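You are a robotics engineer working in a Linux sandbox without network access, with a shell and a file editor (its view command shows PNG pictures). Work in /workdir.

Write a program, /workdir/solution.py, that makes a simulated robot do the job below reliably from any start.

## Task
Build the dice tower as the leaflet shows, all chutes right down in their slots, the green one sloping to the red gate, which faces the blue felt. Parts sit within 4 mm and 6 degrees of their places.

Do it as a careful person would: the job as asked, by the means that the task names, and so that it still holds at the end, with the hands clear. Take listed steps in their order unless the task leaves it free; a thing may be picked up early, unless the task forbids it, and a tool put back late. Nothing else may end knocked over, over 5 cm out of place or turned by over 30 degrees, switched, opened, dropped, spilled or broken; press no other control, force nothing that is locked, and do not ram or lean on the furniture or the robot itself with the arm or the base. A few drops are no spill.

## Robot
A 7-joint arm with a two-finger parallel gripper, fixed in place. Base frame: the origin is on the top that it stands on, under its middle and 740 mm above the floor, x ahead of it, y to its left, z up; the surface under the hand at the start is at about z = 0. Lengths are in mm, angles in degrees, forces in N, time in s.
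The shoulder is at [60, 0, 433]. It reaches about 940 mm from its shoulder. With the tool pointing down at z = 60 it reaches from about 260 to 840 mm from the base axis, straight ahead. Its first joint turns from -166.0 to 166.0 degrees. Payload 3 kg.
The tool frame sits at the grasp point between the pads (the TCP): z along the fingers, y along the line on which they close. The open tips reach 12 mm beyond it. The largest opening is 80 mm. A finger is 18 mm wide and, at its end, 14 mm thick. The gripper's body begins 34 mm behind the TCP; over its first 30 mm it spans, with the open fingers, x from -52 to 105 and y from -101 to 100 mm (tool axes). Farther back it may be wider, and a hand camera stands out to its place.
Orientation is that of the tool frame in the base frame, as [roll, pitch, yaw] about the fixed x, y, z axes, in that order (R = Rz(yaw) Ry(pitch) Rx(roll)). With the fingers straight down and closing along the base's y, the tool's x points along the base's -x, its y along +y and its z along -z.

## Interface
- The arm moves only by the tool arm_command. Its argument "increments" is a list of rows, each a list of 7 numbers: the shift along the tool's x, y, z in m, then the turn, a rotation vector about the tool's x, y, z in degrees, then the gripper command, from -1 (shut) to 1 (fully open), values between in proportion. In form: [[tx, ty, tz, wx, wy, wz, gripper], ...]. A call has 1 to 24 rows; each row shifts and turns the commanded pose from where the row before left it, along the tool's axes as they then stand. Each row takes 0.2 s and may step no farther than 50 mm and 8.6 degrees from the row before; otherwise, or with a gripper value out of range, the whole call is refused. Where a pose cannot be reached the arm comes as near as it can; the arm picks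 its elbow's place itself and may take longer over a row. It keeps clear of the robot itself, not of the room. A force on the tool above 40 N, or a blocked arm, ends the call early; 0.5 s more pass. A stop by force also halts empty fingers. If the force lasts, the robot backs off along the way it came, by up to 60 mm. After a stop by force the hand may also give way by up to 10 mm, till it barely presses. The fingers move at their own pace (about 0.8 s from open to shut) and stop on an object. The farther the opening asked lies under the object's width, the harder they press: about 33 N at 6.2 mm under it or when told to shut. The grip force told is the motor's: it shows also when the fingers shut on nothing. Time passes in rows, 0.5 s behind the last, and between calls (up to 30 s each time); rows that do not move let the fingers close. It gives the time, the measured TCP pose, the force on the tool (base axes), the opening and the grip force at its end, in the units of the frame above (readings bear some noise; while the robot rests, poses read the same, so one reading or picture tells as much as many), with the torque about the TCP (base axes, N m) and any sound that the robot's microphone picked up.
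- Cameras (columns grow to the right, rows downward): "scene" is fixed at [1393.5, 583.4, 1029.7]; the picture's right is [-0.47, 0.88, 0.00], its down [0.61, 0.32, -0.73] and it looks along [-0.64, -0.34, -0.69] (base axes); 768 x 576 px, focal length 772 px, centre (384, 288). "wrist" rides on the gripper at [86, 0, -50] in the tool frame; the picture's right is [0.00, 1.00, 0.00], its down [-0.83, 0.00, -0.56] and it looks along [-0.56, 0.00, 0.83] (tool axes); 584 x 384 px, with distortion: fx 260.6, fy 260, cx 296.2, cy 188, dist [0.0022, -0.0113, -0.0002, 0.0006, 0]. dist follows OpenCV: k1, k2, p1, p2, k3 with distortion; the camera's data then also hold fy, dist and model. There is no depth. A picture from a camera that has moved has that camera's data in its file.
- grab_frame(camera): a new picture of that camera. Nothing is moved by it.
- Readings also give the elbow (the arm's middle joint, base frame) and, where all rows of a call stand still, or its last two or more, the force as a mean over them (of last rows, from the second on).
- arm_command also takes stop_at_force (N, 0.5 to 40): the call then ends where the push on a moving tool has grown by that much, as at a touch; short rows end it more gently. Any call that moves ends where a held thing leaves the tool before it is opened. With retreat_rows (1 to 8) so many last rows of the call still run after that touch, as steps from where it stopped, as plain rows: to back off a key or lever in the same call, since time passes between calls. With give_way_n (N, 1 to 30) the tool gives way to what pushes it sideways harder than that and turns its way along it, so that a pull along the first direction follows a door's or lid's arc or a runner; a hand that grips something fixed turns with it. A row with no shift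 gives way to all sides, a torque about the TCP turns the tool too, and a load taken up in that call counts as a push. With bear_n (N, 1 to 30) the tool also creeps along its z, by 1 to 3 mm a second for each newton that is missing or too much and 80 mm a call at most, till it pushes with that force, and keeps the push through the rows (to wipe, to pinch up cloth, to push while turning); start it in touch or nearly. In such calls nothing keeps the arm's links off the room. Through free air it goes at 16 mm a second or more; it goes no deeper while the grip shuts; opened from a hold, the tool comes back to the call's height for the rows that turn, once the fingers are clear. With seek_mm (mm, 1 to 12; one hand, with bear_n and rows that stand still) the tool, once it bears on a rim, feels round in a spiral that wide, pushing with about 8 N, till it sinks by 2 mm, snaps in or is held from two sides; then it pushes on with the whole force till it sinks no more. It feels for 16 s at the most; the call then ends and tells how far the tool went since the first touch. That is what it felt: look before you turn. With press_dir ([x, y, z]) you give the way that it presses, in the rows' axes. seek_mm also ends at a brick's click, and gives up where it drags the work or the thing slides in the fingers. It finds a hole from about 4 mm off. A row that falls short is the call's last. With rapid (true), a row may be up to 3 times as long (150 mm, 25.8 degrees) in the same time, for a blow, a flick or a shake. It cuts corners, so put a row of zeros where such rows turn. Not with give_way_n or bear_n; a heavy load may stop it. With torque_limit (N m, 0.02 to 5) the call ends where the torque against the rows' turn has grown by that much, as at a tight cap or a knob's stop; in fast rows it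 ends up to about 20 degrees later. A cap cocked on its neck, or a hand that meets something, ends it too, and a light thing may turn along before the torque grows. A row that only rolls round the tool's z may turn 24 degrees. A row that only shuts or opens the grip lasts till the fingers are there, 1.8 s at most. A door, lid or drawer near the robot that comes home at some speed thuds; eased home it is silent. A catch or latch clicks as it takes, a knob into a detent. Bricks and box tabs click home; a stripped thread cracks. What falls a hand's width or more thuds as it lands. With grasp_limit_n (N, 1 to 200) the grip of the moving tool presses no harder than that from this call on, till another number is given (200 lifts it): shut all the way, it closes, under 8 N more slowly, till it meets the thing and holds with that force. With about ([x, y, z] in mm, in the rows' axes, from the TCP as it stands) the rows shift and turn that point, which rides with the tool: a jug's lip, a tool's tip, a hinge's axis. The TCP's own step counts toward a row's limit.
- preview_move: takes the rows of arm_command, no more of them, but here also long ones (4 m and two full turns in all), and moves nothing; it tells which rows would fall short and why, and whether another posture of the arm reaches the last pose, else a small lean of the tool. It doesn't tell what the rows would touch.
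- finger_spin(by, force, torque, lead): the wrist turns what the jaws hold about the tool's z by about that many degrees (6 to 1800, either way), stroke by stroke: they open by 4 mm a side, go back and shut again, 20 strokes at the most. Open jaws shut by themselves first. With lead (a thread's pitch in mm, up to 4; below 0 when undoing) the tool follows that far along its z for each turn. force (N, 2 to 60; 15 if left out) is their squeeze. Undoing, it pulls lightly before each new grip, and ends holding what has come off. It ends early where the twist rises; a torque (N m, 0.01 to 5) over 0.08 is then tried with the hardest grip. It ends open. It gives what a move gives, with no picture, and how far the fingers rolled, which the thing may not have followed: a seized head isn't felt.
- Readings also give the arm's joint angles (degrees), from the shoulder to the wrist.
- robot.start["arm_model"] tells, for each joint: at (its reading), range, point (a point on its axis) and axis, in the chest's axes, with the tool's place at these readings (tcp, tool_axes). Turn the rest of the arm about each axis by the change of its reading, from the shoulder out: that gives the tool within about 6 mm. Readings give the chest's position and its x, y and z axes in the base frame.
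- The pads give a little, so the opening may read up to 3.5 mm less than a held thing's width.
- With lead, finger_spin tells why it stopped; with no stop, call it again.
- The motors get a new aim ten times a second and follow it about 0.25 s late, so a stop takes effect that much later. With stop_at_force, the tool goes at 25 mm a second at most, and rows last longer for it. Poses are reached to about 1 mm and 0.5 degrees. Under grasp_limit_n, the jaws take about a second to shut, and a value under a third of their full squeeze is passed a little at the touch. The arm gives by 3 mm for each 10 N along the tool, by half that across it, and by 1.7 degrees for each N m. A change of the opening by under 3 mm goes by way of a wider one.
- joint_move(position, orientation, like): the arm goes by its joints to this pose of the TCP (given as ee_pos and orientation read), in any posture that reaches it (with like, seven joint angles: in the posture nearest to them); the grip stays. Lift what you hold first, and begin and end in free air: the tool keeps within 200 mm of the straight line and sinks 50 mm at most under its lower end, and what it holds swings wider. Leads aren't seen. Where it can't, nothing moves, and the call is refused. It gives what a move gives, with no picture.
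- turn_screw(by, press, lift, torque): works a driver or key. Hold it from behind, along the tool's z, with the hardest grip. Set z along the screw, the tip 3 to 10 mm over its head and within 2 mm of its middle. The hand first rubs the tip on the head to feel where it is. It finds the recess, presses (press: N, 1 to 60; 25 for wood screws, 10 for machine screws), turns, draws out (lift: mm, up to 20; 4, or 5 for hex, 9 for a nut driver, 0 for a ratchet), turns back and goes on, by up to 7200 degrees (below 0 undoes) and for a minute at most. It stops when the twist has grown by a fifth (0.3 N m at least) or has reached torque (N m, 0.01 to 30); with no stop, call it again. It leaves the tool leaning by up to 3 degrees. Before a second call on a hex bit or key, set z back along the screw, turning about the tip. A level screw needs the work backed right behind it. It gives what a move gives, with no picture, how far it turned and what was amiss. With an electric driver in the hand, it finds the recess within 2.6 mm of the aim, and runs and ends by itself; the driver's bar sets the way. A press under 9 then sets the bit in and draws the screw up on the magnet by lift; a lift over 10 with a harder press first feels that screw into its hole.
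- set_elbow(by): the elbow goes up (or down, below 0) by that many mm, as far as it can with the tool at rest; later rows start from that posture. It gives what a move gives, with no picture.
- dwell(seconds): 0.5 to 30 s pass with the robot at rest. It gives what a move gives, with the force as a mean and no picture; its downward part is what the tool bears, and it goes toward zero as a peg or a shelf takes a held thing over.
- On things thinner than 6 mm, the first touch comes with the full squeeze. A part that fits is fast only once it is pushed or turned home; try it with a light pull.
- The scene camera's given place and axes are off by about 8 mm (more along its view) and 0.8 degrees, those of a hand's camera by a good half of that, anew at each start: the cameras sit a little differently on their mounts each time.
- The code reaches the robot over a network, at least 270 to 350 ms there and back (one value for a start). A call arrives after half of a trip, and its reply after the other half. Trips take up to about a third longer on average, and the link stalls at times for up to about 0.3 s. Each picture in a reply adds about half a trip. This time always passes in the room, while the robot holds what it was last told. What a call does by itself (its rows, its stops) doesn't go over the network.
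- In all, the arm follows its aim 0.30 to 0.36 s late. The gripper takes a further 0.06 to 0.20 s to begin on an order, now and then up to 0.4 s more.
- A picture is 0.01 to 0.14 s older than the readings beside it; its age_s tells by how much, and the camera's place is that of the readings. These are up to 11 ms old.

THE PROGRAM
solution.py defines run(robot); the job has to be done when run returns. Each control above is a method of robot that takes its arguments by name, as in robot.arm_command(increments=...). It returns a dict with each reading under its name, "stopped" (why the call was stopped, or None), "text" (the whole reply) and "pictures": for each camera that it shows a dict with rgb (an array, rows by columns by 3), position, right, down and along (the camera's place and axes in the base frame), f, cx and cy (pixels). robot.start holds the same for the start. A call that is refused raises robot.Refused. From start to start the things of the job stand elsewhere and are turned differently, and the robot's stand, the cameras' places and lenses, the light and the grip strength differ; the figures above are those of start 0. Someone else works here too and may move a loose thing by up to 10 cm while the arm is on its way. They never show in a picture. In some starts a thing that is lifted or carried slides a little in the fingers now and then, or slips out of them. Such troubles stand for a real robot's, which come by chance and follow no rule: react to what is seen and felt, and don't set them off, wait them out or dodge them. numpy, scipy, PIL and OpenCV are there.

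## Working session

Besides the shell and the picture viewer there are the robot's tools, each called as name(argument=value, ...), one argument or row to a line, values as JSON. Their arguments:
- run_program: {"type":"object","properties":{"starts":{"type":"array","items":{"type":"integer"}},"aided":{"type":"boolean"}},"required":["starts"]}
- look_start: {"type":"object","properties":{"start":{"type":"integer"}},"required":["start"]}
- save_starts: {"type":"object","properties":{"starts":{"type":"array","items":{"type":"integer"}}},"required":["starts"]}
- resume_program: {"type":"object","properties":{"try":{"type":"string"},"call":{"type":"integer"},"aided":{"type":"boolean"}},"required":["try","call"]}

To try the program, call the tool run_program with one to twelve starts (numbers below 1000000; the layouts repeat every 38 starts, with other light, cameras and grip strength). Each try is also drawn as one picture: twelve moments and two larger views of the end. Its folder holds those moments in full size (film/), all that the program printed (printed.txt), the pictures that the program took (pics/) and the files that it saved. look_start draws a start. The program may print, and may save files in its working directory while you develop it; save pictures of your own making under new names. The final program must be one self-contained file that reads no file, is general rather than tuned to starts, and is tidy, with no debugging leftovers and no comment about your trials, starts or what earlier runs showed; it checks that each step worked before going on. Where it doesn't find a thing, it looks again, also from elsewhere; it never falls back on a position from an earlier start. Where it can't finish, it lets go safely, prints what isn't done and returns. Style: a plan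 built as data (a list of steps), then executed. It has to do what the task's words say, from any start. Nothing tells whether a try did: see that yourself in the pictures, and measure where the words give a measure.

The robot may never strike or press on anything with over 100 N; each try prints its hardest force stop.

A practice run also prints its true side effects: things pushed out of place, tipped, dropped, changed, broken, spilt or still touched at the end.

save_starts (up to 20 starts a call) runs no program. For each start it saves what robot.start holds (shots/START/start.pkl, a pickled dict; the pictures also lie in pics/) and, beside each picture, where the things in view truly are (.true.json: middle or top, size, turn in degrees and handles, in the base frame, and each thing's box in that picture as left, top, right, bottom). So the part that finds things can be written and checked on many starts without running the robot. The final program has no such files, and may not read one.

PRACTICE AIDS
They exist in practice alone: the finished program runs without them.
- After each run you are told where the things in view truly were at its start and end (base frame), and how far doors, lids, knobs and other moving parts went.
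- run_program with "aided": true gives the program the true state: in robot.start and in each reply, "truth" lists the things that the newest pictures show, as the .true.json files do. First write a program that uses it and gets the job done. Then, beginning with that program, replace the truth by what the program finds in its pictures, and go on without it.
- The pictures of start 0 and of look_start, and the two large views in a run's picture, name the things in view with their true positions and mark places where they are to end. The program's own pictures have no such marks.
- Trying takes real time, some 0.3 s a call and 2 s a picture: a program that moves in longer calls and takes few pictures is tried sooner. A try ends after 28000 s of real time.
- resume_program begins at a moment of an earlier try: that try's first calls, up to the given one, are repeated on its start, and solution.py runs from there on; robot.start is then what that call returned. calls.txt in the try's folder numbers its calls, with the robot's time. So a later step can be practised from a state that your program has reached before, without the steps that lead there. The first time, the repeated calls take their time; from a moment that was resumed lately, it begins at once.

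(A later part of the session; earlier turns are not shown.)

```bash
cd /workdir && cat src/a_* src/b_* src/c_*
```

```text
"""Builds the dice tower: side walls, three chutes, end walls, crown.

Lengths are in mm, angles in degrees, forces in N. Poses are 4 x 4 matrices in the base frame.
"""
import contextlib
import copy
import itertools
from collections import namedtuple

import cv2
import numpy as np
from scipy.optimize import least_squares
from scipy.sparse.csgraph import dijkstra
from scipy.spatial.transform import Rotation

# ------------------------------------------------------------------------------------ poses

X, Y, Z = np.eye(3)


def shift(x=0.0, y=0.0, z=0.0):
    pose = np.eye(4)
    pose[:3, 3] = x, y, z
    return pose


def spin(axis, angle):
    """Rotation matrices about a coordinate axis (0, 1 or 2), for any array of angles."""
    angle = np.radians(angle)
    out = np.zeros(np.shape(angle) + (3, 3))
    i, j = (axis + 1) % 3, (axis + 2) % 3
    out[..., axis, axis] = 1
    out[..., i, i] = out[..., j, j] = np.cos(angle)
    out[..., j, i] = np.sin(angle)
    out[..., i, j] = -np.sin(angle)
    return out


def frame(rotation, position=(0, 0, 0)):
    """The pose of a rotation and a position; either may be many."""
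    pose = np.zeros(np.broadcast_shapes(np.shape(rotation)[:-2], np.shape(position)[:-1]) + (4, 4))
    pose[..., :3, :3], pose[..., :3, 3], pose[..., 3, 3] = rotation, position, 1
    return pose


def rx(angle):
    return frame(spin(0, angle))


def ry(angle):
    return frame(spin(1, angle))


def rz(angle):
    return frame(spin(2, angle))


def inv(pose):
    return frame(pose[:3, :3].T, -pose[:3, :3].T @ pose[:3, 3])


def apply(pose, points):
    return np.asarray(points, float) @ pose[:3, :3].T + pose[:3, 3]


def twist(vector):
    """The pose of a shift (first three numbers) and a rotation vector (last three)."""
    return frame(Rotation.from_rotvec(vector[..., 3:], degrees=True).as_matrix(), vector[..., :3])


def untwist(pose):
    return np.r_[pose[:3, 3], Rotation.from_matrix(pose[:3, :3]).as_rotvec(degrees=True)]


def gap(a, b):
    """Distance and angle between two poses."""
    d = untwist(inv(a) @ b)
    return np.linalg.norm(d[:3]), np.linalg.norm(d[3:])


def between(a, b, share):
    return a @ twist(untwist(inv(a) @ b) * share)


def heading(vector):
    return np.degrees(np.arctan2(vector[1], vector[0]))


def level(pose, height=0.0):
    """The nearest pose that stands upright at a height."""
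    return shift(*pose[:2, 3], height) @ rz(heading(pose[:3, 0]))


def wrap(angle):
    return (angle + 180) % 360 - 180


def unit(vector):
    return vector / np.maximum(np.linalg.norm(vector, axis=-1, keepdims=True), 1e-9)


# ---------------------------------------------------------------------------------- the arm

SHOULDER = np.array([60.0, 0.0, 433.0])
UPPER_ARM = np.array([82.5, 0.0, 316.0])
FOREARM = np.array([-82.5, 0.0, 384.0])
WRIST_TO_TCP = np.array([-88.0, 0.0, 207.0])
JOINT_AXES = (2, 1, 2, 1, 2, 1, 2)
LOW = np.array([-164.0, -99, -164, 27, -164, -33, -209])
HIGH = np.array([164.0, 99, 164, 174, 164, 179, 119])

Links = namedtuple("Links", "shoulder upper elbow fore wrist tool")

# Balls (x, y, z, radius) that cover the links, each in the frame of its link.
BALLS = Links(*(np.array(balls, float) for balls in (
    [[0, 70, 0, 65], [0, -70, 0, 65]],
    [[0, 0, 130, 66], [10, 0, 210, 66], [82, 55, 316, 62], [82, -55, 316, 62]],
    [[-60, 0, 70, 64], [-82, 0, 140, 60]],
    [[0, 40, -170, 50], [0, 78, -90, 42], [0, 75, 0, 54], [0, 0, 0, 56]],
    [[-88, 0, 35, 48], [-88, 0, -5, 50], [-88, 0, -45, 48], [-44, 0, 0, 50]],
    [[0, y, z, r] for y in range(-84, 85, 21) for z, r in ((-53, 19), (-75, 22), (-98, 24))]
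    + [[-41, y, z, 13] for y in (-7, 7) for z in (-57, -77)]
    + [[92, 0, -66, 20], [65, 0, -85, 10], [42, 0, -93, 10], [0, 0, -137, 47],
       [-18, -68, -137, 26], [18, -68, -137, 26], [0, 75, -127, 14]])))


def chain(q):
    """Rotation and origin of each link for joint angles (n, 7)."""
    turns = [spin(axis, q[:, i]) for i, axis in enumerate(JOINT_AXES)]
    upper = turns[0] @ turns[1] @ turns[2]
    fore = upper @ turns[3]
    wrist = fore @ turns[4] @ turns[5]
    shoulder_at = np.tile(SHOULDER, (len(q), 1))
    elbow_at = shoulder_at + upper @ UPPER_ARM
    wrist_at = elbow_at + fore @ FOREARM
    return Links((turns[0], shoulder_at), (upper, shoulder_at), (fore, elbow_at), (fore @ turns[4], wrist_at),
                 (wrist, wrist_at), (wrist @ turns[6], wrist_at + wrist @ WRIST_TO_TCP))


def tool_pose(q):
    rotation, position = chain(np.array([q], float)).tool
    return frame(rotation[0], position[0])


def postures(pose, step=4.0):
    """Joint angles (n, 7) that reach a tool pose, sampled along the last joint."""
    q7 = np.arange(LOW[6], HIGH[6], step)
    wrist = pose[:3, :3] @ spin(2, -q7)
    back = np.einsum("nji,nj->ni", wrist, SHOULDER - pose[:3, 3] + wrist @ WRIST_TO_TCP)
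    a, b = np.linalg.norm(UPPER_ARM), np.linalg.norm(FOREARM)
    cosine = ((back ** 2).sum(1) - a * a - b * b) / (2 * a * b)
    bend = np.degrees(np.arctan2(UPPER_ARM[0], UPPER_ARM[2]) - np.arctan2(FOREARM[0], FOREARM[2]))
    q4 = bend + np.degrees(np.arccos(np.clip(cosine, -1, 1)))
    u = -FOREARM - spin(1, -q4) @ UPPER_ARM
    sine = -back[:, 1] / u[:, 0]
    keep = (np.abs(cosine) < 1) & (np.abs(sine) < 1)
    q7, q4, wrist, back, u, sine = (v[keep] for v in (q7, q4, wrist, back, u, sine))
    found = []
    for q5 in (np.degrees(np.arcsin(sine)), wrap(180 - np.degrees(np.arcsin(sine)))):
        q6 = np.degrees(np.arctan2(u[:, 0] * np.cos(np.radians(q5)), u[:, 2]) - np.arctan2(back[:, 0], back[:, 2]))
        q6 = wrap(q6 - 73) + 73
        upper = wrist @ spin(1, -q6) @ spin(2, -q5) @ spin(1, -q4)
        q1 = np.degrees(np.arctan2(upper[:, 1, 2], upper[:, 0, 2]))
        q2 = np.degrees(np.arccos(np.clip(upper[:, 2, 2], -1, 1)))
        q3 = np.degrees(np.arctan2(upper[:, 2, 1], -upper[:, 2, 0]))
        found.append(np.stack([q1, q2, q3, q4, q5, q6, q7], 1))
        found.append(np.stack([wrap(q1 + 180), -q2, wrap(q3 + 180), q4, q5, q6, q7], 1))
    found = np.concatenate(found)
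    return found[joint_room(found) > 0]


def joint_room(q):
    return np.minimum(q - LOW, HIGH - q).min(-1)


def track(q, pose, rounds=6):
    """Moves postures (n, 7) to a nearby tool pose, or one each, by the least joint motion; also tells which arrive."""
    q = np.array(q, float)
    for _ in range(rounds):
        rotation, at = np.broadcast_to(np.eye(3), (len(q), 3, 3)), np.broadcast_to(SHOULDER, (len(q), 3))
        axes, points = [], []
        for i, axis in enumerate(JOINT_AXES):
            axes.append(rotation[:, :, axis])
            points.append(at)
            rotation = rotation @ spin(axis, q[:, i])
            at = at + rotation @ {2: UPPER_ARM, 3: FOREARM, 5: WRIST_TO_TCP}.get(i, np.zeros(3))
        axes, points = np.stack(axes, 2), np.stack(points, 2)
        jacobian = np.concatenate([np.cross(axes, at[:, :, None] - points, axis=1) / 300, axes], 1)
        miss = np.concatenate([(pose[..., :3, 3] - at) / 300,
                               Rotation.from_matrix(pose[..., :3, :3] @ rotation.transpose(0, 2, 1)).as_rotvec()], 1)
        if np.abs(miss).max() < 1e-3:
            break
        gain = np.linalg.solve(jacobian @ jacobian.transpose(0, 2, 1) + 1e-4 * np.eye(6), miss[..., None])
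        q += np.clip(np.degrees((jacobian.transpose(0, 2, 1) @ gain)[..., 0]), -20, 20)
    return q, np.abs(miss).max(1) < 4e-3


def place_balls(link, balls):
    """Balls (k, 4) of a link at each of its places: (n, k, 4)."""
    rotation, at = link
    centres = np.einsum("nij,kj->nki", rotation, balls[:, :3]) + at[:, None]
    return np.dstack([centres, np.broadcast_to(balls[:, 3], centres.shape[:2])])


def ball_clearance(first, second):
    """Least distance between two sets of balls (n, k, 4)."""
    apart = np.linalg.norm(first[:, :, None, :3] - second[:, None, :, :3], axis=3)
    return (apart - first[:, :, None, 3] - second[:, None, :, 3]).min((1, 2))


def box_clearance(balls, boxes):
    """Least distance of balls (n, k, 4) from boxes, each a pose and half sizes."""
    least = np.full(len(balls), 500.0)
    for pose, half in boxes:
        beyond = np.abs((balls[..., :3] - pose[:3, 3]) @ pose[:3, :3]) - half
        distance = np.linalg.norm(np.maximum(beyond, 0), axis=2) + np.minimum(beyond.max(2), 0)
        least = np.minimum(least, (distance - balls[..., 3]).min(1))
    return least


# ------------------------------------------------------------------------- motion planning

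TABLE = (shift(0, 0, -500), np.array([3000.0, 3000, 500]))
STAND = [(shift(-30, 50, 50), np.array([175.0, 175, 50])), (shift(-160, 175, 800), np.array([45.0, 45, 800]))]
COLUMN = (shift(45, 0, 250), np.array([85.0, 75, 250]))
NO_LOAD = np.zeros((0, 4))


def finger_balls(opening):
    """Balls that cover the fingers; the first two are their tips."""
    return np.array([[0, side * (opening / 2 + out), z, radius]
                     for out, z, radius in ((7, 2, 10), (14, -14, 11), (18, -28, 11)) for side in (-1, 1)], float)


def hand_clearance(tool, boxes, load):
    """Least room between the surroundings and the hand with its load, for tool rotations and positions."""
    return box_clearance(place_balls(tool, np.r_[BALLS.tool, load]), boxes + [TABLE, COLUMN] + STAND)


def arm_clearance(links, boxes, load):
    """Least room between the arm's links and the surroundings, each other, the hand and its load."""
    shoulder, upper, elbow, fore, wrist = map(place_balls, links[:-1], BALLS)
    arm = np.hstack([upper, elbow, fore])
    return np.min([box_clearance(arm, boxes + [TABLE] + STAND), box_clearance(wrist, boxes + [TABLE, COLUMN] + STAND),
                   ball_clearance(place_balls(links.tool, np.r_[BALLS.tool, load]), arm[:, :-2]) + 15,
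                   ball_clearance(fore, shoulder), links.elbow[1][:, 2] - 330], 0)


def clearance(q, boxes, load):
    links = chain(q)
    return np.minimum(arm_clearance(links, boxes, load), hand_clearance(links.tool, boxes, load))


def room_at(poses, boxes, load):
    poses = np.array(poses)
    return hand_clearance((poses[:, :3, :3], poses[:, :3, 3]), boxes, load).min()


def subdivide(path, mm, degrees):
    """The poses along a path at steps no larger than those given, without the first."""
    out = []
    for a, b in zip(path, path[1:]):
        distance, angle = gap(a, b)
        count = max(1, int(np.ceil(max(distance / mm, angle / degrees))))
        out += [between(a, b, (i + 1) / count) for i in range(count)]
    return out


def rate(q, path, boxes, load):
    """How comfortably postures (n, 7) at a path's start get along it: 1 is easy, below 0 is not at all."""
    poses = [path[0]] + subdivide(path, 35, 10)
    ease = np.full(len(q), min(1.0, room_at(poses, boxes, load) / 6))
    for pose in poses:
        live = ease > 0
        if not live.any():
            break
        q = q.copy()
        moved, arrived = track(q[live], pose)
        arrived &= np.abs(moved - q[live]).max(1) < 30
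        q[live] = moved
        here = np.minimum((joint_room(moved) - 1) / 18, (arm_clearance(chain(moved), boxes, load) - 10) / 20)
        ease[live] = np.minimum(ease[live], np.where(arrived, here, -1))
    return ease


def worth(ease):
    """Ease counts for much where it is scarce, and for little where there is enough."""
    return np.minimum(ease, 0.5) + 0.15 * ease


def usable_postures(path, boxes, load, step=4.0):
    """The postures in which a path can be begun, with the ease of each and a cost for how twisted it is."""
    q = postures(path[0], step)
    q = q[np.abs(q[:, 4]) < 125]
    ease = rate(q, path, boxes, load)
    q, ease = q[ease > 0], ease[ease > 0]
    return q, ease, (q[:, 2] ** 2 + q[:, 4] ** 2) / 300 ** 2


def best_posture(paths, boxes, near, load, step=4.0):
    """Of some paths, the handiest one from a given posture: its worth, its index and the posture to begin it in."""
    options = [(-np.inf, None, None)]
    for index, path in enumerate(paths):
        q, ease, strain = usable_postures(path, boxes, load, step)
        options += zip(worth(ease) - strain - np.linalg.norm(q - near, axis=1) / 900, itertools.repeat(index), q)
    return max(options, key=lambda option: option[0])


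def stopovers(start, goal, count):
    """Postures that may serve on the way between two others: above either, and scattered in between."""
    rng = np.random.default_rng(count)
    ends = []
    for q in (start, goal):
        pose = tool_pose(q)
        inward = unit((SHOULDER - pose[:3, 3]) * [1, 1, 0]) * np.clip((np.hypot(*pose[:2, 3]) - 500) / 300, -0.5, 1)
        lifted = [q]
        for height in (40, 90, 150, 220):
            moved, arrived = track([lifted[-1]], shift(*height * (Z + inward)) @ pose)
            lifted.append(moved[0] if arrived[0] else lifted[-1])
        ends.append(np.array(lifted[1:]))
    a, b = (end[rng.integers(0, 4, count)] for end in ends)
    share = rng.uniform(0, 1, (count, 1))
    blend = a + (b - a) * share
    scattered = blend + rng.normal(0, 1, (count, 7)) * np.linspace(0, count / 4, count)[:, None]
    on_line = chain(a).tool[1] * (1 - share) + chain(b).tool[1] * share
    near_line, _ = track(blend, frame(chain(blend).tool[0], on_line + rng.normal(0, (70, 70, 30), (count, 3))))
    return np.concatenate([*ends, scattered, near_line])


def route(start, goal, boxes, load, margin, risk=None):
    """Postures that lead from one posture to another by straight joint paths, or None.

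    The tool's way is kept short; it counts for more where a function of its position gives a risk.
    """
    for count in (0, 60, 140)[bool(risk):]:
        nodes = stopovers(start, goal, count) if count else np.zeros((0, 7))
        nodes = np.r_[[start, goal], nodes[joint_room(nodes) > 3]]
        room = clearance(nodes, boxes, load)
        keep = (room > np.minimum(margin, room[:2].min() + 5)) | (np.arange(len(nodes)) < 2)
        nodes, allowed = nodes[keep], np.minimum(margin, room[keep] - 3)
        at = chain(nodes).tool[1]
        midway = chain(((nodes[:, None] + nodes) / 2).reshape(-1, 7)).tool[1].reshape(len(nodes), -1, 3)
        length = np.linalg.norm(midway - at, axis=2) * (1 + (risk(midway) + risk(at)) / 2 if risk else 1)
        cost = 0.5 + np.linalg.norm(nodes[:, None] - nodes, axis=2) / 150 + (length + length.T) / 200
        share, checked = np.linspace(0, 1, 40), set()
        for _ in range(400):
            total, before = dijkstra(cost, indices=1, return_predecessors=True)
            if np.isinf(total[0]):
                break
            way = [0]
            while way[-1] != 1:
                way.append(before[way[-1]])
            for i, j in set(zip(way, way[1:])) - checked:
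                need = np.minimum(margin, np.minimum(allowed[i] + 100 * share, allowed[j] + 100 * share[::-1]))
                if (clearance(nodes[i] + (nodes[j] - nodes[i]) * share[:, None], boxes, load) < need).any():
                    cost[i, j] = cost[j, i] = np.inf
                    break
                checked.add((i, j))
            else:
                return list(nodes[way[1:]])
    return None


def short_legs(start, goal):
    """Splits a straight joint path till the tool stays close to a straight line on each piece."""
    share = np.linspace(0, 1, 15)[:, None]
    at = chain(start + (goal - start) * share).tool[1]
    bow = np.linalg.norm(at - at[0] - (at[-1] - at[0]) * share, axis=1).max()
    if bow < 130 and at[:, 2].min() > min(at[0, 2], at[-1, 2]) - 25:
        return [goal]
    middle = (start + goal) / 2
    return short_legs(start, middle) + short_legs(middle, goal)
```

```bash
cd /workdir && cat src/d_* && sed -n 1,230p src/e_*
```

```text
# ---------------------------------------------------------------------------------- the kit


def encloses(rings, points):
    """Which points (n, 2) lie within the first of some polygons and in none of the others."""
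    a, b = np.concatenate(rings), np.concatenate([np.roll(ring, -1, 0) for ring in rings])
    u, v = points[:, :1], points[:, 1:]
    slope = (b[:, 0] - a[:, 0]) / np.where(a[:, 1] == b[:, 1], 1, b[:, 1] - a[:, 1])
    return (((a[:, 1] > v) != (b[:, 1] > v)) & (u < a[:, 0] + (v - a[:, 1]) * slope)).sum(1) % 2 == 1


class Shape:
    """A solid made of prisms: its faces, which hide things, and points along its edges."""

    def __init__(self, *prisms, step=3.0):
        self.prisms, self.faces, self.depths, samples = prisms, [], [], []
        for rings, pose, low, high, drawn in prisms:
            rings = [np.array(ring, float) for ring in rings]
            axis = pose[:3, 2]

            def lift(ring, height):
                return apply(pose, np.c_[ring, np.full(len(ring), height)])

            self.faces += [([lift(r, low) for r in rings], -axis), ([lift(r, high) for r in rings], axis)]
            for index, ring in enumerate(rings):
                along = np.roll(ring, -1, 0) - ring
                area = (ring[:, 0] * along[:, 1] - ring[:, 1] * along[:, 0]).sum()
                sense = np.sign(area) * (1 if index == 0 else -1)
                out = unit(np.c_[along[:, 1], -along[:, 0], np.zeros(len(ring))]) @ pose[:3, :3].T * sense
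                bottom, top = lift(ring, low), lift(ring, high)
                for i in range(len(ring)):
                    j = (i + 1) % len(ring)
                    self.faces.append(([np.array([bottom[i], bottom[j], top[j], top[i]])], out[i]))
                    convex = np.cross(out[i], out[j]) @ axis * sense * np.linalg.det(pose[:3, :3]) > 0.5
                    for kind, a, b, other in (("low", bottom[i], bottom[j], -axis), ("high", top[i], top[j], axis),
                                              ("rib" if convex else "fold", bottom[j], top[j], out[j])):
                        length = np.linalg.norm(b - a)
                        if kind in drawn and length > 3:
                            count = max(2, round((length - 1.5) / step))
                            samples += [(a + unit(b - a) * (0.75 + (k + 0.5) * (length - 1.5) / count), unit(b - a),
                                         out[i], other) for k in range(count)]
            self.depths = np.r_[self.depths, np.full(len(samples) - len(self.depths), np.clip((high - low) * 0.65, 5, 17))]
        self.points, self.tangents, self.first_normal, self.second_normal = \
            np.array(samples, float).reshape(-1, 4, 3).transpose(1, 0, 2)
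        corners = np.concatenate([rings[0] for rings, _ in self.faces])
        self.middle, self.half = (corners.max(0) + corners.min(0)) / 2, np.ptp(corners, axis=0) / 2

    def hides(self, eye, points):
        """Which points the solid hides from an eye, all in the solid's frame."""
        rays = points - eye
        reach = np.linalg.norm(rays, axis=1)
        along = np.clip(((self.middle - eye) * rays).sum(1) / reach ** 2, 0, 1)
        near = np.flatnonzero(np.linalg.norm(eye + rays * along[:, None] - self.middle, axis=1)
                              < np.linalg.norm(self.half))
        hidden = np.zeros(len(points), bool)
        for rings, normal in self.faces if len(near) else ():
            height = (eye - rings[0][0]) @ normal
            if height <= 0:
                continue
            depth = (rings[0][0] - points[near]) @ normal
            behind = near[depth > 0.05]
            if not len(behind):
                continue
            hits = eye + rays[behind] * (height / (height + depth[depth > 0.05]))[:, None]
            plane = np.delete(np.arange(3), np.abs(normal).argmax())
            hidden[behind] |= encloses([ring[:, plane] for ring in rings], hits[:, plane])
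        return hidden

    def contains(self, points):
        inside = np.zeros(len(points), bool)
        near = np.flatnonzero((np.abs(points - self.middle) <= self.half).all(1))
        for rings, pose, low, high, _ in self.prisms if len(near) else ():
            local = apply(inv(pose), points[near])
            inside[near] |= (local[:, 2] >= low) & (local[:, 2] <= high) & encloses(rings, local[:, :2])
        return inside


def oblong(x0, x1, y0, y1):
    return [(x0, y0), (x1, y0), (x1, y1), (x0, y1)]


def slab(outline, low, high, *holes, drawn=("high",)):
    return [outline, *holes], np.eye(4), low, high, drawn


def inset(ring, depth):
    ring = np.array(ring, float)
    after = unit(np.roll(ring, -1, 0) - ring)
    before = np.roll(after, 1, 0)
    sense = np.sign((ring[:, 0] * np.roll(ring[:, 1], -1) - ring[:, 1] * np.roll(ring[:, 0], -1)).sum())
    return ring + depth * sense * (before + after)[:, ::-1] * [-1, 1] / (1 + (before * after).sum(1))[:, None]


def plate(outline, *holes):
    """An upright plate, x along its width and z up from its foot; rounded edges make it look a little smaller."""
    return [inset(outline, 0.45), *holes], rx(90), -2.35, 2.35, ("low", "high", "rib")


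def tee(width, foot_width, foot, height):
    w, f = width / 2, foot_width / 2
    return [(-w, height), (-w, foot), (-f, foot), (-f, 0), (f, 0), (f, foot), (w, foot), (w, height)]


WALL_HEIGHT, TAB, SKIRT = 174.0, 20.0, 10.0
WALL_OFFSET = 30.8                         # from the tower's axis to the middle of each wall
TOWER = shift(-55, 0, 8)                   # foot of the tower in the base's frame; x points to the felt
FELT = oblong(-10.2, 99.1, -44.1, 44.1)
TRAY_FLOOR = 8.4                           # height of the felt, in the base and in the trays
SLOT_WIDTH = 5.7
# The sloping slots of a side wall: x and z of the blind end, and the side that they open to.
SLOTS = {"low": (-0.6, 50.0, -1), "middle": (6.1, 101.9, 1), "top": (-6.1, 143.0, -1)}


def slot_frame(name):
    """The blind end of a slot in its wall's frame: z up the slot, x across the wall's thickness."""
    x, z, side = SLOTS[name]
    return shift(x, 0, z) @ ry(45 * side) @ rz(90)


def slot_outline(name):
    """Corners of a slot from its lower lip to the top of its lead-in."""
    x, z, side = SLOTS[name]
    half, run = SLOT_WIDTH / 2 * np.sqrt(0.5), 28 - side * x
    return [(28 * side, z + run - 2 * half), (x + side * half, z - half), (x - side * half, z + half),
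            (22 * side, z + run - 6 + 2 * half), (28 * side, z + run + 2 * half + 2)]


def side_wall_outline():
    corners = tee(56, 40, TAB, WALL_HEIGHT)
    return (corners[:1] + slot_outline("top")[::-1] + slot_outline("low")[::-1] + corners[1:7]
            + slot_outline("middle") + corners[7:])


def base_shape():
    cx, w = TOWER[0, 3], 3.15
    slots = [oblong(cx - 20.5, cx + 20.5, s * WALL_OFFSET - w, s * WALL_OFFSET + w) for s in (-1, 1)]
    slots += [oblong(cx + s * WALL_OFFSET - w, cx + s * WALL_OFFSET + w, -25.5, 25.5) for s in (-1, 1)]
    return Shape(slab(oblong(-104.7, 104.7, -49.7, 49.7), 0, 27.5, FELT, *slots), slab(FELT, 0, TRAY_FLOOR, drawn=()), step=4)


def crown_shape():
    spans = ((-38.7, -27.6), (-12.8, 12.8), (27.6, 38.7))
    outline = oblong(-38.7, 38.7, -38.7, 38.7)
    merlons = [slab(oblong(*sx, *sy), 20, 29.8, drawn=("high", "rib"))
               for sx, sy in itertools.product(spans, spans) if not sx == sy == spans[1]]
    return Shape(slab(outline, SKIRT, 19.8, oblong(-27.6, 27.6, -27.6, 27.6), drawn=("low", "rib")),
                 slab(outline, 0, SKIRT, oblong(-34, 34, -34, 34), drawn=("low", "rib")), *merlons, step=4)


GATE = [(-17, 20.5), (17, 20.5)] + [(17 * np.cos(a), 46 + 17 * np.sin(a)) for a in np.linspace(0, np.pi, 9)]
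SIDE_WALL = Shape(plate(side_wall_outline()))
RED_WALL = Shape(plate(tee(66, 50, TAB, WALL_HEIGHT), GATE))
BLUE_WALL = Shape(plate(tee(66, 50, TAB, WALL_HEIGHT)))
LONG_CHUTE = Shape(plate(tee(74, 55, 34, 68)), step=2)
SHORT_CHUTE = Shape(plate(tee(74, 55, 14, 41)), step=2)
BASE = base_shape()
CROWN = crown_shape()
TRAY = (slab(oblong(-125, 125, -130, 130), 0, 13.3, oblong(-120, 120, -125, 125)),
        slab(oblong(-120, 120, -125, 125), 0, TRAY_FLOOR, drawn=()))
CHUTE_TRAY = Shape(*TRAY, slab(oblong(17.5, 92.5, -80, 90), 8, 20), slab(oblong(-85, -25, -80, 20), 8, 26), step=8)
WALL_TRAY = Shape(*TRAY, slab(oblong(-90, -20, -80, 20), 8, 26), step=8)
BOARD = shift(0, -97.2, 0) @ rx(-29.7)      # the leaflet's sheet in the leaflet's frame
LEAFLET = Shape(([oblong(-210.5, 210.5, 0, 307)], BOARD @ rx(90), -3, 0, ("high",)), step=12)


# --------------------------------------------------------------------------------- pictures

MOUNT = shift(86.1, 0, -50.2) @ ry(-34.2) @ rz(90)      # the wrist camera's nominal place on the tool


def ramp(value, low, high):
    return np.clip((value - low) / (high - low), 0, 1)


def log_colour(rgb):
    """Log brightness, and log red and blue against green."""
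    logs = np.log(cv2.GaussianBlur(rgb, (0, 0), 0.7) + 6)
    return np.stack([logs.mean(2), logs[..., 0] - logs[..., 1], logs[..., 2] - logs[..., 1]], 2)


def table_colour(rgb):
    """The log colour of the table: the commonest one in mid-picture that is clearly warmer than the greys."""
    rows, columns = rgb.shape[0] // 8, rgb.shape[1] // 8
    colour = log_colour(rgb)[rows:-rows:3, columns:-columns:3].reshape(-1, 3)
    colour = colour[colour[:, 0] > np.percentile(colour[:, 0], 30)]
    warm, levels = colour[:, 1] - colour[:, 2], np.arange(0, 0.8, 0.02)
    votes = (np.abs(warm[:, None] - levels) < 0.06).mean(0) * (levels + 0.1) ** 2 * (levels > np.percentile(warm, 5) + 0.2)
    return np.median(colour[np.abs(warm - levels[votes.argmax()]) < 0.1], 0)


class Picture:
    """A picture with its camera. `tool` is the tool's pose, for pictures from the wrist."""

    def __init__(self, data, correction, q, opening, on_wrist, white=None):
        self.rgb = np.asarray(data["rgb"], np.float32)
        axes = Rotation.from_matrix(np.array([data["right"], data["down"], data["along"]]).T).as_matrix()
        self.given = frame(axes, data["position"])
        self.correction, self.q, self.opening = correction, q, opening
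        self.tool = self.given @ inv(MOUNT) if on_wrist else None
        self.focal = np.array([data["f"], data.get("fy", data["f"])])
        self.centre = np.array([data["cx"], data["cy"]]) - 0.5
        self.lens = data.get("dist", np.zeros(5))
        self.white = table_colour(self.rgb) if white is None else white
        self.free = self.unobstructed()
        self.maps = None

    @property
    def pose(self):
        return self.given @ self.correction

    def project(self, points):
        local = (points - self.pose[:3, 3]) @ self.pose[:3, :3]
        x, y = (np.clip(local[..., i] / np.maximum(local[..., 2], 1), -2, 2) for i in (0, 1))
        k1, k2, p1, p2, k3 = self.lens
        r2 = np.minimum(x * x + y * y, 2.5)
        scale = 1 + r2 * (k1 + r2 * (k2 + r2 * k3))
        bent = np.stack([x * scale + 2 * p1 * x * y + p2 * (r2 + 2 * x * x),
                         y * scale + p1 * (r2 + 2 * y * y) + 2 * p2 * x * y], -1)
        return np.where(local[..., 2:] > 1, bent * self.focal + self.centre, -99)

    def unobstructed(self):
        """1 where the picture shows the room, 0 on the robot and along the border."""
        free = np.zeros(self.rgb.shape[:2], np.uint8)
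        free[3:-3, 3:-3] = 1
        if self.tool is not None:
            for side, sections in itertools.product((-1, 1), (((10, -1, 15), (-11, -1, 15)),
                                                               ((-9, 4, 16), (-27, 10, 28), (-45, 10, 28)))):
                corners = [(x, side * (self.opening / 2 + y), z) for z, *ys in sections for y in ys for x in (-11, 11)]
                hull = cv2.convexHull(self.project(apply(self.tool, corners)).round().astype(np.int32))
                cv2.fillConvexPoly(free, hull, 0)
            return free
        links = chain(np.array([self.q]))
        balls = np.vstack([place_balls(link, own)[0] for link, own in zip(links, BALLS)]
                          + [place_balls(links.tool, finger_balls(self.opening))[0]]
                          + [(*SHOULDER[:2], z, 80) for z in range(150, 500, 70)])
        depths = np.maximum((balls[:, :3] - self.pose[:3, 3]) @ self.pose[:3, 2], 50)
        for at, radius in zip(self.project(balls[:, :3]), (balls[:, 3] + 18) * self.focal[0] / depths):
            cv2.circle(free, tuple(int(v) for v in at), int(radius), 0, -1)
        return free

    def block(self, points):
        """Leaves the area that some points span out of all searches."""
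        local = apply(inv(self.pose), points)
        ahead = points[local[:, 2] > np.abs(local[:, :2]).max(1) / 2]
        if len(ahead) > 2:
            cv2.fillConvexPoly(self.free, cv2.convexHull(self.project(ahead).astype(np.int32)), 0)

    def index(self, pixels):
        height, width = self.free.shape
        return (np.clip(pixels[..., 1] + 0.5, 0, height - 1).astype(int),
                np.clip(pixels[..., 0] + 0.5, 0, width - 1).astype(int))

    def colours(self):
        """How well each pixel fits each name in COLOURS, judged against the table's wood."""
        if self.maps is None:
            light, red, blue = np.moveaxis(log_colour(self.rgb) - self.white + [0, 0.16, -0.25], 2, 0)
            neutral = 1 - ramp(np.abs(red - blue), 0.2, 0.32)
            maps = {"blue": ramp(blue - red, 0.3, 0.5), "green": ramp(np.minimum(-red, 0.1 - blue), 0.1, 0.25),
                    "yellow": ramp(-blue, 0.45, 0.65) * ramp(red, -0.1, 0.05) * (1 - ramp(red, 0.4, 0.55)),
                    "red": ramp(red + 0.4 * blue, 0.3, 0.5)}
            neutral = neutral * (1 - maps["green"])
            maps["wood"] = ramp(red - blue, 0.16, 0.3) * (1 - maps["yellow"]) * (1 - maps["red"])
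            maps["brown"] = maps["wood"] * ramp(red, 0.17, 0.24)
            maps["table"] = maps["wood"] - maps["brown"]
            maps["sand"] = ramp(-red, -0.135, -0.105) * ramp(red, 0, 0.04) * ramp(-blue, 0.03, 0.1) * (1 - maps["yellow"])
            around = cv2.blur(light, (25, 25))
            maps["grey"] = neutral * (1 - ramp(light, -0.25, 0.05))
            maps["white"] = neutral * ramp(light, -0.35, 0.05)
            maps["stone"] = neutral * np.maximum(ramp(light, -0.3, 0), ramp(light - around, 0.05, 0.25))
            maps["dark"] = ramp(cv2.blur(light, (11, 11)) - light, 0.02, 0.2)
            maps["ground"] = np.maximum(maps["wood"], maps["grey"] * ramp(blue - red, 0.02, 0.08))
            self.maps = np.stack([maps[name] for name in COLOURS]).astype(np.float32)
        return self.maps


# ------------------------------------------------------------- finding things by their colours

COLOURS = ("blue", "green", "yellow", "red", "wood", "brown", "table", "sand", "grey", "white", "stone", "dark", "ground")


def grid(xs, ys, zs):
    return np.array(list(itertools.product(*(np.atleast_1d(v) for v in (xs, ys, zs)))), float)


def border(x, y, z, count=5):
    """Points round a rectangle of given half sizes."""
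    share = np.linspace(-0.85, 0.85, count)
    return np.r_[grid(share * x, (-y, y), z), grid((-x, x), share * y, z)]


class Sign:
    """How a thing looks: groups of (colour, weight, points). A weight below 0 speaks against it there.

    The very first point, with its colour, is the key that picks the places worth trying.
    """

    def __init__(self, *groups, turns=360):
        self.turns = turns
        self.points = np.concatenate([points for _, _, points in groups])
        self.colours = np.concatenate([[COLOURS.index(name)] * len(points) for name, _, points in groups])
        self.weights = np.concatenate([[weight / len(points)] * len(points) for _, weight, points in groups])

    def match(self, poses, pictures):
        """How well the pictures agree with each pose, 0 to 1; what none of them shows counts for little."""
        out = []
        for some in np.array_split(poses, 1 + len(poses) // 2000):
            points = self.points @ some[:, :3, :3].transpose(0, 2, 1) + some[:, None, :3, 3]
            total, seen = 0.0, 0.0
            for picture in pictures:
                at = picture.index(picture.project(points))
                value = picture.colours()[(self.colours, *at)]
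                total = total + np.where(self.weights < 0, 1 - value, value) * picture.free[at]
                seen = seen + picture.free[at]
            agreement = np.where(seen > 0, total / np.maximum(seen, 1), np.where(self.weights < 0, 0.6, 0.3))
            out.append(agreement @ np.abs(self.weights) / np.abs(self.weights).sum())
        return np.concatenate(out)

    def clues(self, pictures, around, radius, step, heights):
        """Points on a grid round a place, and for each picture how strongly it shows the key colour there."""
        offsets = np.arange(-radius, radius + 1, step)
        cells = grid(around[0] + offsets, around[1] + offsets, heights)
        maps = [cv2.dilate(picture.colours()[self.colours[0]], np.ones((5, 5))) * picture.free for picture in pictures]
        return cells, np.array([shown[picture.index(picture.project(cells))] for shown, picture in zip(maps, pictures)])

    def spot(self, pictures, around, radius, levels=(0.0,), step=10.0):
        """The upright pose within a radius of a place that fits the pictures best, and how well."""
        cells, strength = self.clues(pictures, around, radius, step, levels[0] + self.points[0, 2])
        cells = cells[strength.max(0) > 0.5]
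        if not len(cells):
            return None, 0.0
        turns = spin(2, np.arange(0, self.turns, 7.5))
        poses = frame(turns, cells[::1 + len(cells) // 1500, None] - turns @ self.points[0]).reshape(-1, 4, 4)
        rng = np.random.default_rng(0)
        for spread in (0.6, 0.35, 0.2, 0.1):
            best = poses[np.argsort(-self.match(poses, pictures))[:40]]
            poses = np.repeat(best, 25, 0) @ twist(rng.normal(0, spread, (25 * len(best), 6)) * [step, step, 0, 0, 0, 7.5])
            poses[:, 2, 3] = rng.choice(levels, len(poses))
            poses = np.r_[best, poses]
        quality = self.match(poses, pictures)
        return poses[quality.argmax()], quality.max()

    def seek(self, pictures, around, radius, stances):
        """Like spot, for a thing that may lie in any way; the stances are the likeliest."""
        cells, strength = self.clues(pictures, around, radius, 8.0, (4, 18, 32, 50, 75, 100))
        cells = cells[(strength > 0.5).sum(0) >= min(2, len(pictures))]
        if not len(cells):
            return None, 0.0
        rng, count = np.random.default_rng(0), 40000
        body = self.points[self.weights > 0]
        lean = rng.normal(0, 1, (count, 6)) * rng.choice((4, 12, 90), (count, 1)) * [0, 0, 0, 1, 1, 0]
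        poses = frame(spin(2, rng.uniform(0, 360, count)), rng.choice(cells, count)) @ twist(lean) @ rng.choice(stances, count)
        poses = poses @ frame(np.eye(3), -rng.choice(body, count))
        for spread in 7 * 0.8 ** np.arange(12):
            lowest = (poses[:, 2, :3] @ body.T).min(1) + poses[:, 2, 3]
            poses[:, 2, 3] += np.clip(lowest, 2, 40) - lowest
            quality = self.match(poses, pictures)
            best = poses[np.argsort(-quality)[:int(20 + 25 * spread)]]
            moves = twist(rng.normal(0, spread, (20 * len(best), 6)) * rng.choice((0.2, 1), (20 * len(best), 6)))
            poses = np.r_[best, np.repeat(best, 20, 0) @ shift(*body.mean(0)) @ moves @ shift(*-body.mean(0))]
        return best[0], quality.max()


def span(half, count):
    return np.linspace(-half, half, count)


def on_board(xs, heights):
    return apply(BOARD, grid(xs, 0, heights))


SIGNS = {
    "leaflet": Sign(("blue", 1, on_board((130, 102, 158), (68, 46, 90))),
                    ("white", 2, np.r_[on_board(span(200, 9), (6, 297)), on_board((-203, 203), span(135, 7) + 153)]),
                    ("white", 1, on_board(span(180, 6), span(110, 4) + 153)),
                    ("yellow", 0.3, on_board(55 + span(8, 2), 68 + span(10, 2))),
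                    ("white", -2, np.r_[on_board(span(200, 7), 322), on_board((-224, 224), span(135, 6) + 153)]),
                    ("wood", 1, grid(span(200, 9), -108, 0))),
    "base": Sign(("blue", 3, grid((45, 1, 23, 67, 89), (0, -34, -17, 17, 34), 10)),
                 ("brown", 2, np.r_[border(42, 45, 28), grid(span(15, 2), span(15, 2), 28)] + TOWER[:3, 3] * X),
                 ("wood", 1, np.r_[grid(45 + span(50, 6), (-48, 48), 28), grid(103, span(40, 4), 28)]),
                 ("dark", 1, np.r_[grid(span(15, 4), (-31, 31), 27), grid((-31, 31), span(20, 4), 27)] - 55 * X),
                 ("table", 1.5, border(116, 61, 14, 7))),
    "chute tray": Sign(("green", 1.5, grid((55, 27, 41, 69, 83), 75, (58, 48, 68))),
                       ("yellow", 2, grid(55 + span(30, 5), (5, -65), (30, 42))),
                       ("wood", 1, grid(55 + span(22, 3), (40, -30), 20)),
                       ("grey", 1.5, border(108, 113, 8)), ("wood", 1.5, border(136, 141, 4))),
    "wall tray": Sign(("red", 2, grid((-55, -81, -29), -65, (100, 80, 155, 175))),
                      ("blue", 1.5, grid(-55 + span(26, 4), 5, (100, 155, 165, 175))),
                      ("grey", 1.5, border(108, 113, 8)), ("wood", 1.5, border(136, 141, 4))),
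    "crown": Sign(("stone", 3, np.r_[grid(33.5, 0, 27), border(33.5, 33.5, 27, 7), grid((-33, 33), (-33, 33), 29)]),
                  ("stone", -1.5, grid(span(13, 3), span(13, 3), 16)),
                  ("stone", -2, border(51, 51, 16)), ("ground", 1, border(58, 58, 8)), turns=90),
}
```

```bash
cd /workdir && sed -n 231,420p src/e_* && cat src/f_*
```

```text
def silhouette(shape, colour):
    """The sign of a part seen from any side: its colour within its outline, and none of that just outside."""
    if shape is CROWN:
        return Sign((colour, 2, np.r_[border(36, 36, 5), border(33, 33, 16), border(33, 33, 26, 3)]),
                    (colour, -1, np.r_[border(52, 52, 15), grid(span(10, 2), span(10, 2), 15)]))
    edge = np.flatnonzero(shape.points[:, 1] > 2)
    edge = edge[::len(edge) // 36]
    rim, out = shape.points[edge] * [1, 0, 1], shape.first_normal[edge]
    face = grid(span(shape.half[0] - 10, 3), 0, shape.middle[2] + span(shape.half[2] - 10, 5))
    inside, outside = np.r_[face, rim - 3 * out], rim + 3 * out
    return Sign((colour, 1, inside[shape.contains(inside)]), (colour, -1, outside[~shape.contains(outside)]))


# ---------------------------------------------------------------- measuring things by their edges


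class Thing:
    """A solid in the room. While it is held, its pose is given in the tool's frame."""

    def __init__(self, name, shape, pose=None, held=False):
        self.name, self.shape, self.pose, self.held = name, shape, pose, held

    def seen_at(self, picture):
        if not self.held:
            return self.pose
        return (tool_pose(picture.q) if picture.tool is None else picture.tool) @ self.pose

    def box(self, margin=0.0):
        return self.pose @ shift(*self.shape.middle), self.shape.half + margin


Edges = namedtuple("Edges", "offsets strengths by_thing by_camera pixels normals")


def find_edges(picture, thing, others, pivot, reach):
    """Looks across a thing's visible edges for steps in colour, up to `reach` pixels to either side."""
    shape, pose, camera = thing.shape, thing.seen_at(picture), picture.pose
    eye = apply(inv(pose), camera[:3, 3])
    sight = unit(eye - shape.points)
    facing = np.stack([(sight * shape.first_normal).sum(1), (sight * shape.second_normal).sum(1)])
    points = apply(pose, shape.points)
    pixels = picture.project(points)
    tangents = picture.project(points + shape.tangents @ pose[:3, :3].T * 0.5) - pixels
    scale = picture.focal[0] / np.linalg.norm(eye - shape.points, axis=1)
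    sliver = (facing.min(0) > 0) & (facing.min(0) * shape.depths * scale < 2)
    keep = np.flatnonzero((facing.max(0) > 0) & ~sliver & (picture.free[picture.index(pixels)] > 0)
                          & (np.linalg.norm(tangents, axis=1) > 0.12 * scale))
    for other in [thing] + [o for o in others if o is not thing and o.pose is not None]:
        to_other = inv(other.seen_at(picture))
        keep = keep[~other.shape.hides(apply(to_other, camera[:3, 3]), apply(to_other, points[keep]))]
    if not len(keep):
        return None
    points, pixels, tangents = points[keep], pixels[keep], unit(tangents[keep])
    normals = np.c_[-tangents[:, 1], tangents[:, 0]]

    across = np.arange(-reach - 1, reach + 1.01, 0.5)
    at = (pixels[:, None, None] + across[:, None, None] * normals[:, None, None]
          + np.array([-1.2, 0, 1.2])[:, None] * tangents[:, None, None]).astype(np.float32)
    flat = at.reshape(len(keep), -1, 2)
    profile = cv2.remap(picture.rgb, flat[..., 0], flat[..., 1], cv2.INTER_CUBIC, borderMode=cv2.BORDER_REPLICATE)
    profile = profile.reshape(len(keep), len(across), 3, 3).mean(2)
    step = np.linalg.norm(profile[:, 2:] - profile[:, :-2], axis=2)
    before, here, after = step[:, :-2], step[:, 1:-1], step[:, 2:]
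    offsets = across[2:-2] + 0.25 * (before - after) / np.minimum(before - 2 * here + after, -1e-6)
    contrast = here / (profile[:, 2:-2].mean(2) + 40)
    strengths = contrast ** 2 / (contrast ** 2 + 0.07 ** 2) * ((here >= before) & (here > after))
    strengths *= picture.free[picture.index(at[:, 2:-2, 1])]
    order = np.argsort(-strengths, axis=1)[:, :int(2 + reach / 2)]
    offsets, strengths = np.take_along_axis(offsets, order, 1), np.take_along_axis(strengths, order, 1)

    local = apply(inv(camera), points)
    slope = np.c_[normals * picture.focal, -(normals * picture.focal * local[:, :2]).sum(1) / local[:, 2]] / local[:, 2:]
    own = slope @ camera[:3, :3].T @ pose[:3, :3]
    return Edges(np.where(strengths > 0, offsets, 99), strengths,
                 np.c_[own, np.radians(np.cross(shape.points[keep] - pivot, own))],
                 -np.c_[slope, np.radians(np.cross(local, slope))], pixels, normals)


def gather(pictures, thing, others, pivot, reach):
    found = [e for e in (find_edges(p, thing, others, pivot, reach) for p in pictures) if e is not None]
    return Edges(*map(np.concatenate, zip(*found))) if found else None


def agreement(edges, moves, width):
    """How well the steps found agree with edges moved by so many pixels (rows: proposals)."""
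    table = np.arange(-64, 64.01, 0.25)
    value = (edges.strengths[:, None] * np.exp(-0.5 * ((table[:, None] - edges.offsets[:, None]) / width) ** 2)).max(2)
    column = np.clip((moves + 64.125) * 4, 0, len(table) - 1).astype(int)
    return value[np.arange(len(value)), column].mean(1)


def search(edges, doubt):
    """The change of pose, within the doubt about it, that lays most edges on steps."""
    rng = np.random.default_rng(0)
    pick = rng.permutation(len(edges.offsets))[:500]
    edges = Edges(*(field[pick] for field in edges))
    tries = np.r_[np.zeros((1, 6)), rng.normal(0, 1.2, (5000, 6))]
    size = np.sqrt(np.mean((edges.by_thing * doubt) ** 2, 0)) + 1e-6
    for width in (2.2, 1.5, 1.0, 0.7, 0.6):
        value = agreement(edges, tries * doubt @ edges.by_thing.T, width) - 0.002 * (tries ** 2).sum(1)
        best = tries[np.argsort(-value)[:40]]
        tries = np.r_[best, np.repeat(best, 50, 0) + rng.normal(0, 1, (2000, 6)) * np.minimum(0.5, 0.5 * width / size)]
    return best[0] * doubt


def nearest_steps(edges, moves, width):
    """For each edge point: the miss to its likeliest step, and the weight that it deserves."""
    miss = edges.offsets - moves[:, None]
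    weight = edges.strengths / (1 + (miss / width) ** 2) ** 2
    best = weight.argmax(1)[:, None]
    return np.take_along_axis(miss, best, 1)[:, 0], np.take_along_axis(weight, best, 1)[:, 0]


Fit = namedtuple("Fit", "quality count moved spread")


def fit(pictures, thing, others, doubt, pivot=(0, 0, 0)):
    """Moves a thing to where its edges are seen; `doubt` is how far off it may be along and round its axes."""
    doubt, pivot = np.array(doubt, float) + 1e-4, np.array(pivot, float)
    start, total = thing.pose @ shift(*pivot), np.zeros(6)
    edges = gather(pictures, thing, others, pivot, 2)
    if edges is None:
        return Fit(0.0, 0, total, doubt)
    reach = np.percentile(np.linalg.norm(edges.by_thing * doubt, axis=1), 90) * 2.5
    for rounds in ((min(reach, 40), 6) if reach > 12 else (reach,) if reach > 1.5 else ()):
        edges = gather(pictures, thing, others, pivot, int(rounds + 2))
        if edges is not None:
            total += search(edges, doubt * min(1, rounds / reach))
            thing.pose = start @ twist(total) @ shift(*-pivot)
    for width in (1.2, 0.8):
        edges = gather(pictures, thing, others, pivot, 4)
        if edges is None:
            return Fit(0.0, 0, total, doubt)
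        change = np.zeros(6)
        for _ in range(8):
            miss, weight = nearest_steps(edges, edges.by_thing @ change, width)
            information = edges.by_thing.T * weight @ edges.by_thing + np.diag(doubt ** -2)
            change += np.linalg.solve(information, edges.by_thing.T @ (weight * miss) - (total + change) / doubt ** 2)
        total += change
        thing.pose = start @ twist(total) @ shift(*-pivot)
    quality = agreement(edges, (edges.by_thing @ change)[None], 0.8)[0]
    return Fit(quality, len(miss), total, np.sqrt(np.diag(np.linalg.inv(information))))


def best_fit(pictures, thing, poses, others, doubts, pivot=(0, 0, 0)):
    """Fits a thing from each of some poses, once for each doubt; gives the best pose reached and its quality."""
    results = []
    for pose in poses:
        trial = Thing(thing.name, thing.shape, pose, thing.held)
        quality = [fit(pictures, trial, others, doubt, pivot).quality for doubt in doubts][-1]
        results.append((trial.pose, quality))
    return max(results, key=lambda result: result[1])


def calibrate(pictures, thing, correction):
    """Finds the camera's true place on its mount, together with a thing that stands on the table."""
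    doubt = np.array([6, 6, 9, 0.6, 0.6, 0.6, 30, 30, 0.02, 0.005, 0.005, 10])
    rough = []
    for picture in pictures:
        single = Thing(thing.name, thing.shape, thing.pose)
        fit([picture], single, [], (7, 7, 7, 0.4, 0.4, 2))
        rough.append(inv(picture.pose) @ single.pose)

    def mismatch(x):
        place = thing.pose @ twist(x[6:])
        return np.r_[np.concatenate([untwist(inv(place) @ p.given @ twist(x[:6]) @ seen) * [1, 1, 1, 2, 2, 2]
                                     for p, seen in zip(pictures, rough)]), 0.5 * x / doubt]

    x = least_squares(mismatch, np.zeros(12), loss="soft_l1").x
    correction[:] = twist(x[:6])
    thing.pose = thing.pose @ shift(x[6], x[7]) @ rz(x[11])
    for width in (2.0, 1.2, 0.8, 0.8):
        edges = gather(pictures, thing, [], np.zeros(3), 5)
        slopes = np.c_[edges.by_camera, edges.by_thing]
        known, change = np.r_[untwist(correction), np.zeros(6)], np.zeros(12)
        for _ in range(8):
            miss, weight = nearest_steps(edges, slopes @ change, width)
            change += np.linalg.solve(slopes.T * weight @ slopes + np.diag(doubt ** -2),
                                      slopes.T @ (weight * miss) - (known + change) / doubt ** 2)
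        correction[:] = correction @ twist(change[:6])
        thing.pose = thing.pose @ shift(*change[6:8]) @ rz(change[11])
    return [fit([p], Thing(thing.name, thing.shape, thing.pose), [], np.zeros(6)).quality for p in pictures]


# --------------------------------------------------------------------------- robot controls


class Trouble(Exception):
    """A step did not work out."""


class Refusal(Trouble):
    """The robot would not carry out an order."""


class OutOfReach(Trouble):
    """There is no posture for what was asked."""


class Catch(Trouble):
    """A part does not slide into its slot."""


class Hand:
    """The robot's controls in terms of tool poses; keeps the commanded pose and the last readings."""

    def __init__(self, robot):
        self.robot = robot
        self.jaws = 1.0
        self.note(robot.start)
        self.aim = self.pose

    def note(self, reply):
        self.pose = frame(Rotation.from_euler("xyz", reply["orientation"], degrees=True).as_matrix(), reply["ee_pos"])
        self.q = np.array(reply["joint angles"], float)
        self.opening = reply["grip_width"]
        self.stopped = reply.get("stopped")
        if self.stopped:
            self.aim = self.pose
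        return self.stopped

    def order(self, control, **arguments):
        try:
            return getattr(self.robot, control)(**arguments)
        except self.robot.Refused as refusal:
            raise Refusal(f"{control} was refused ({refusal})")

    def follow(self, poses, **options):
        for first in range(0, len(poses), 24):
            batch = [self.aim] + poses[first:first + 24]
            steps = [untwist(inv(a) @ b) for a, b in zip(batch, batch[1:])]
            rows = [[*(step[:3] / 1000).tolist(), *step[3:].tolist(), self.jaws] for step in steps]
            reply = self.order("arm_command", increments=rows, **options)
            self.aim = batch[-1]
            if self.note(reply):
                if "row's line" in self.stopped:
                    self.aim = min(subdivide(batch, 0.2, 1)[::-1], key=lambda pose: gap(pose, self.pose)[0])
                break
        return self.stopped

    def move(self, *path, mm=20.0, degrees=6.0):
        """Follows straight lines through poses in free air, and comes to rest."""
        if self.follow(subdivide([self.aim, *path], mm, degrees) + [path[-1]]):
            raise Trouble(f"the arm was stopped ({self.stopped})")
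        if gap(self.pose, self.aim)[0] > 6:
            self.aim = self.pose
            raise Trouble("the arm fell short")

    def feel(self, *path, force, mm=1.2):
        """Follows straight lines slowly till the tool touches something; tells whether it did."""
        stopped = self.follow(subdivide([self.aim, *path], mm, 1.5) + [path[-1]], stop_at_force=force)
        if stopped and "force" not in stopped:
            raise Trouble(f"the arm was stopped ({stopped})")
        return bool(stopped)

    def wipe(self, offset, force):
        """Shifts the tool sideways while it bears down on what is under it."""
        self.follow(subdivide([self.aim, shift(*offset) @ self.aim], 4, 1), bear_n=force, press_dir=(-self.aim[2, :3]).tolist())
        self.aim = self.pose

    def settle(self, within=0.5):
        """Takes out what the joints' friction leaves of the tool's error."""
        goal = self.aim
        for _ in range(2):
            error = (goal - self.pose)[:3, 3]
            if np.linalg.norm(error) > within:
                self.move(shift(*0.8 * error) @ self.aim)

    def rest(self, seconds=0.5):
        self.note(self.order("dwell", seconds=seconds))

    def set_jaws(self, opening, **options):
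        self.jaws = float(np.clip(opening / 40 - 1, -1, 1))
        if self.follow([self.aim] * 4, **options):
            self.follow([self.aim] * 4)

    def shut_gently(self):
        """Lets the fingers meet a thing slowly before they squeeze it."""
        for force in (7, 200):
            self.set_jaws(0, grasp_limit_n=force)

    def hop(self, q):
        """Goes straight by the joints to a posture; a leg that the robot refuses is gone by rows instead."""
        for leg in short_legs(self.q, q):
            pose = tool_pose(leg)
            angles = Rotation.from_matrix(pose[:3, :3]).as_euler("xyz", degrees=True)
            try:
                reply = self.order("joint_move", position=pose[:3, 3].tolist(), orientation=angles.tolist(),
                                   like=leg.tolist())
            except Refusal:
                trace("NOTE hop by rows")
                self.move(*(tool_pose(self.q + (leg - self.q) * share) for share in np.linspace(0.1, 1, 10)))
                continue
            self.aim = pose
            if self.note(reply):
                raise Trouble(f"the arm was stopped ({self.stopped})")
```

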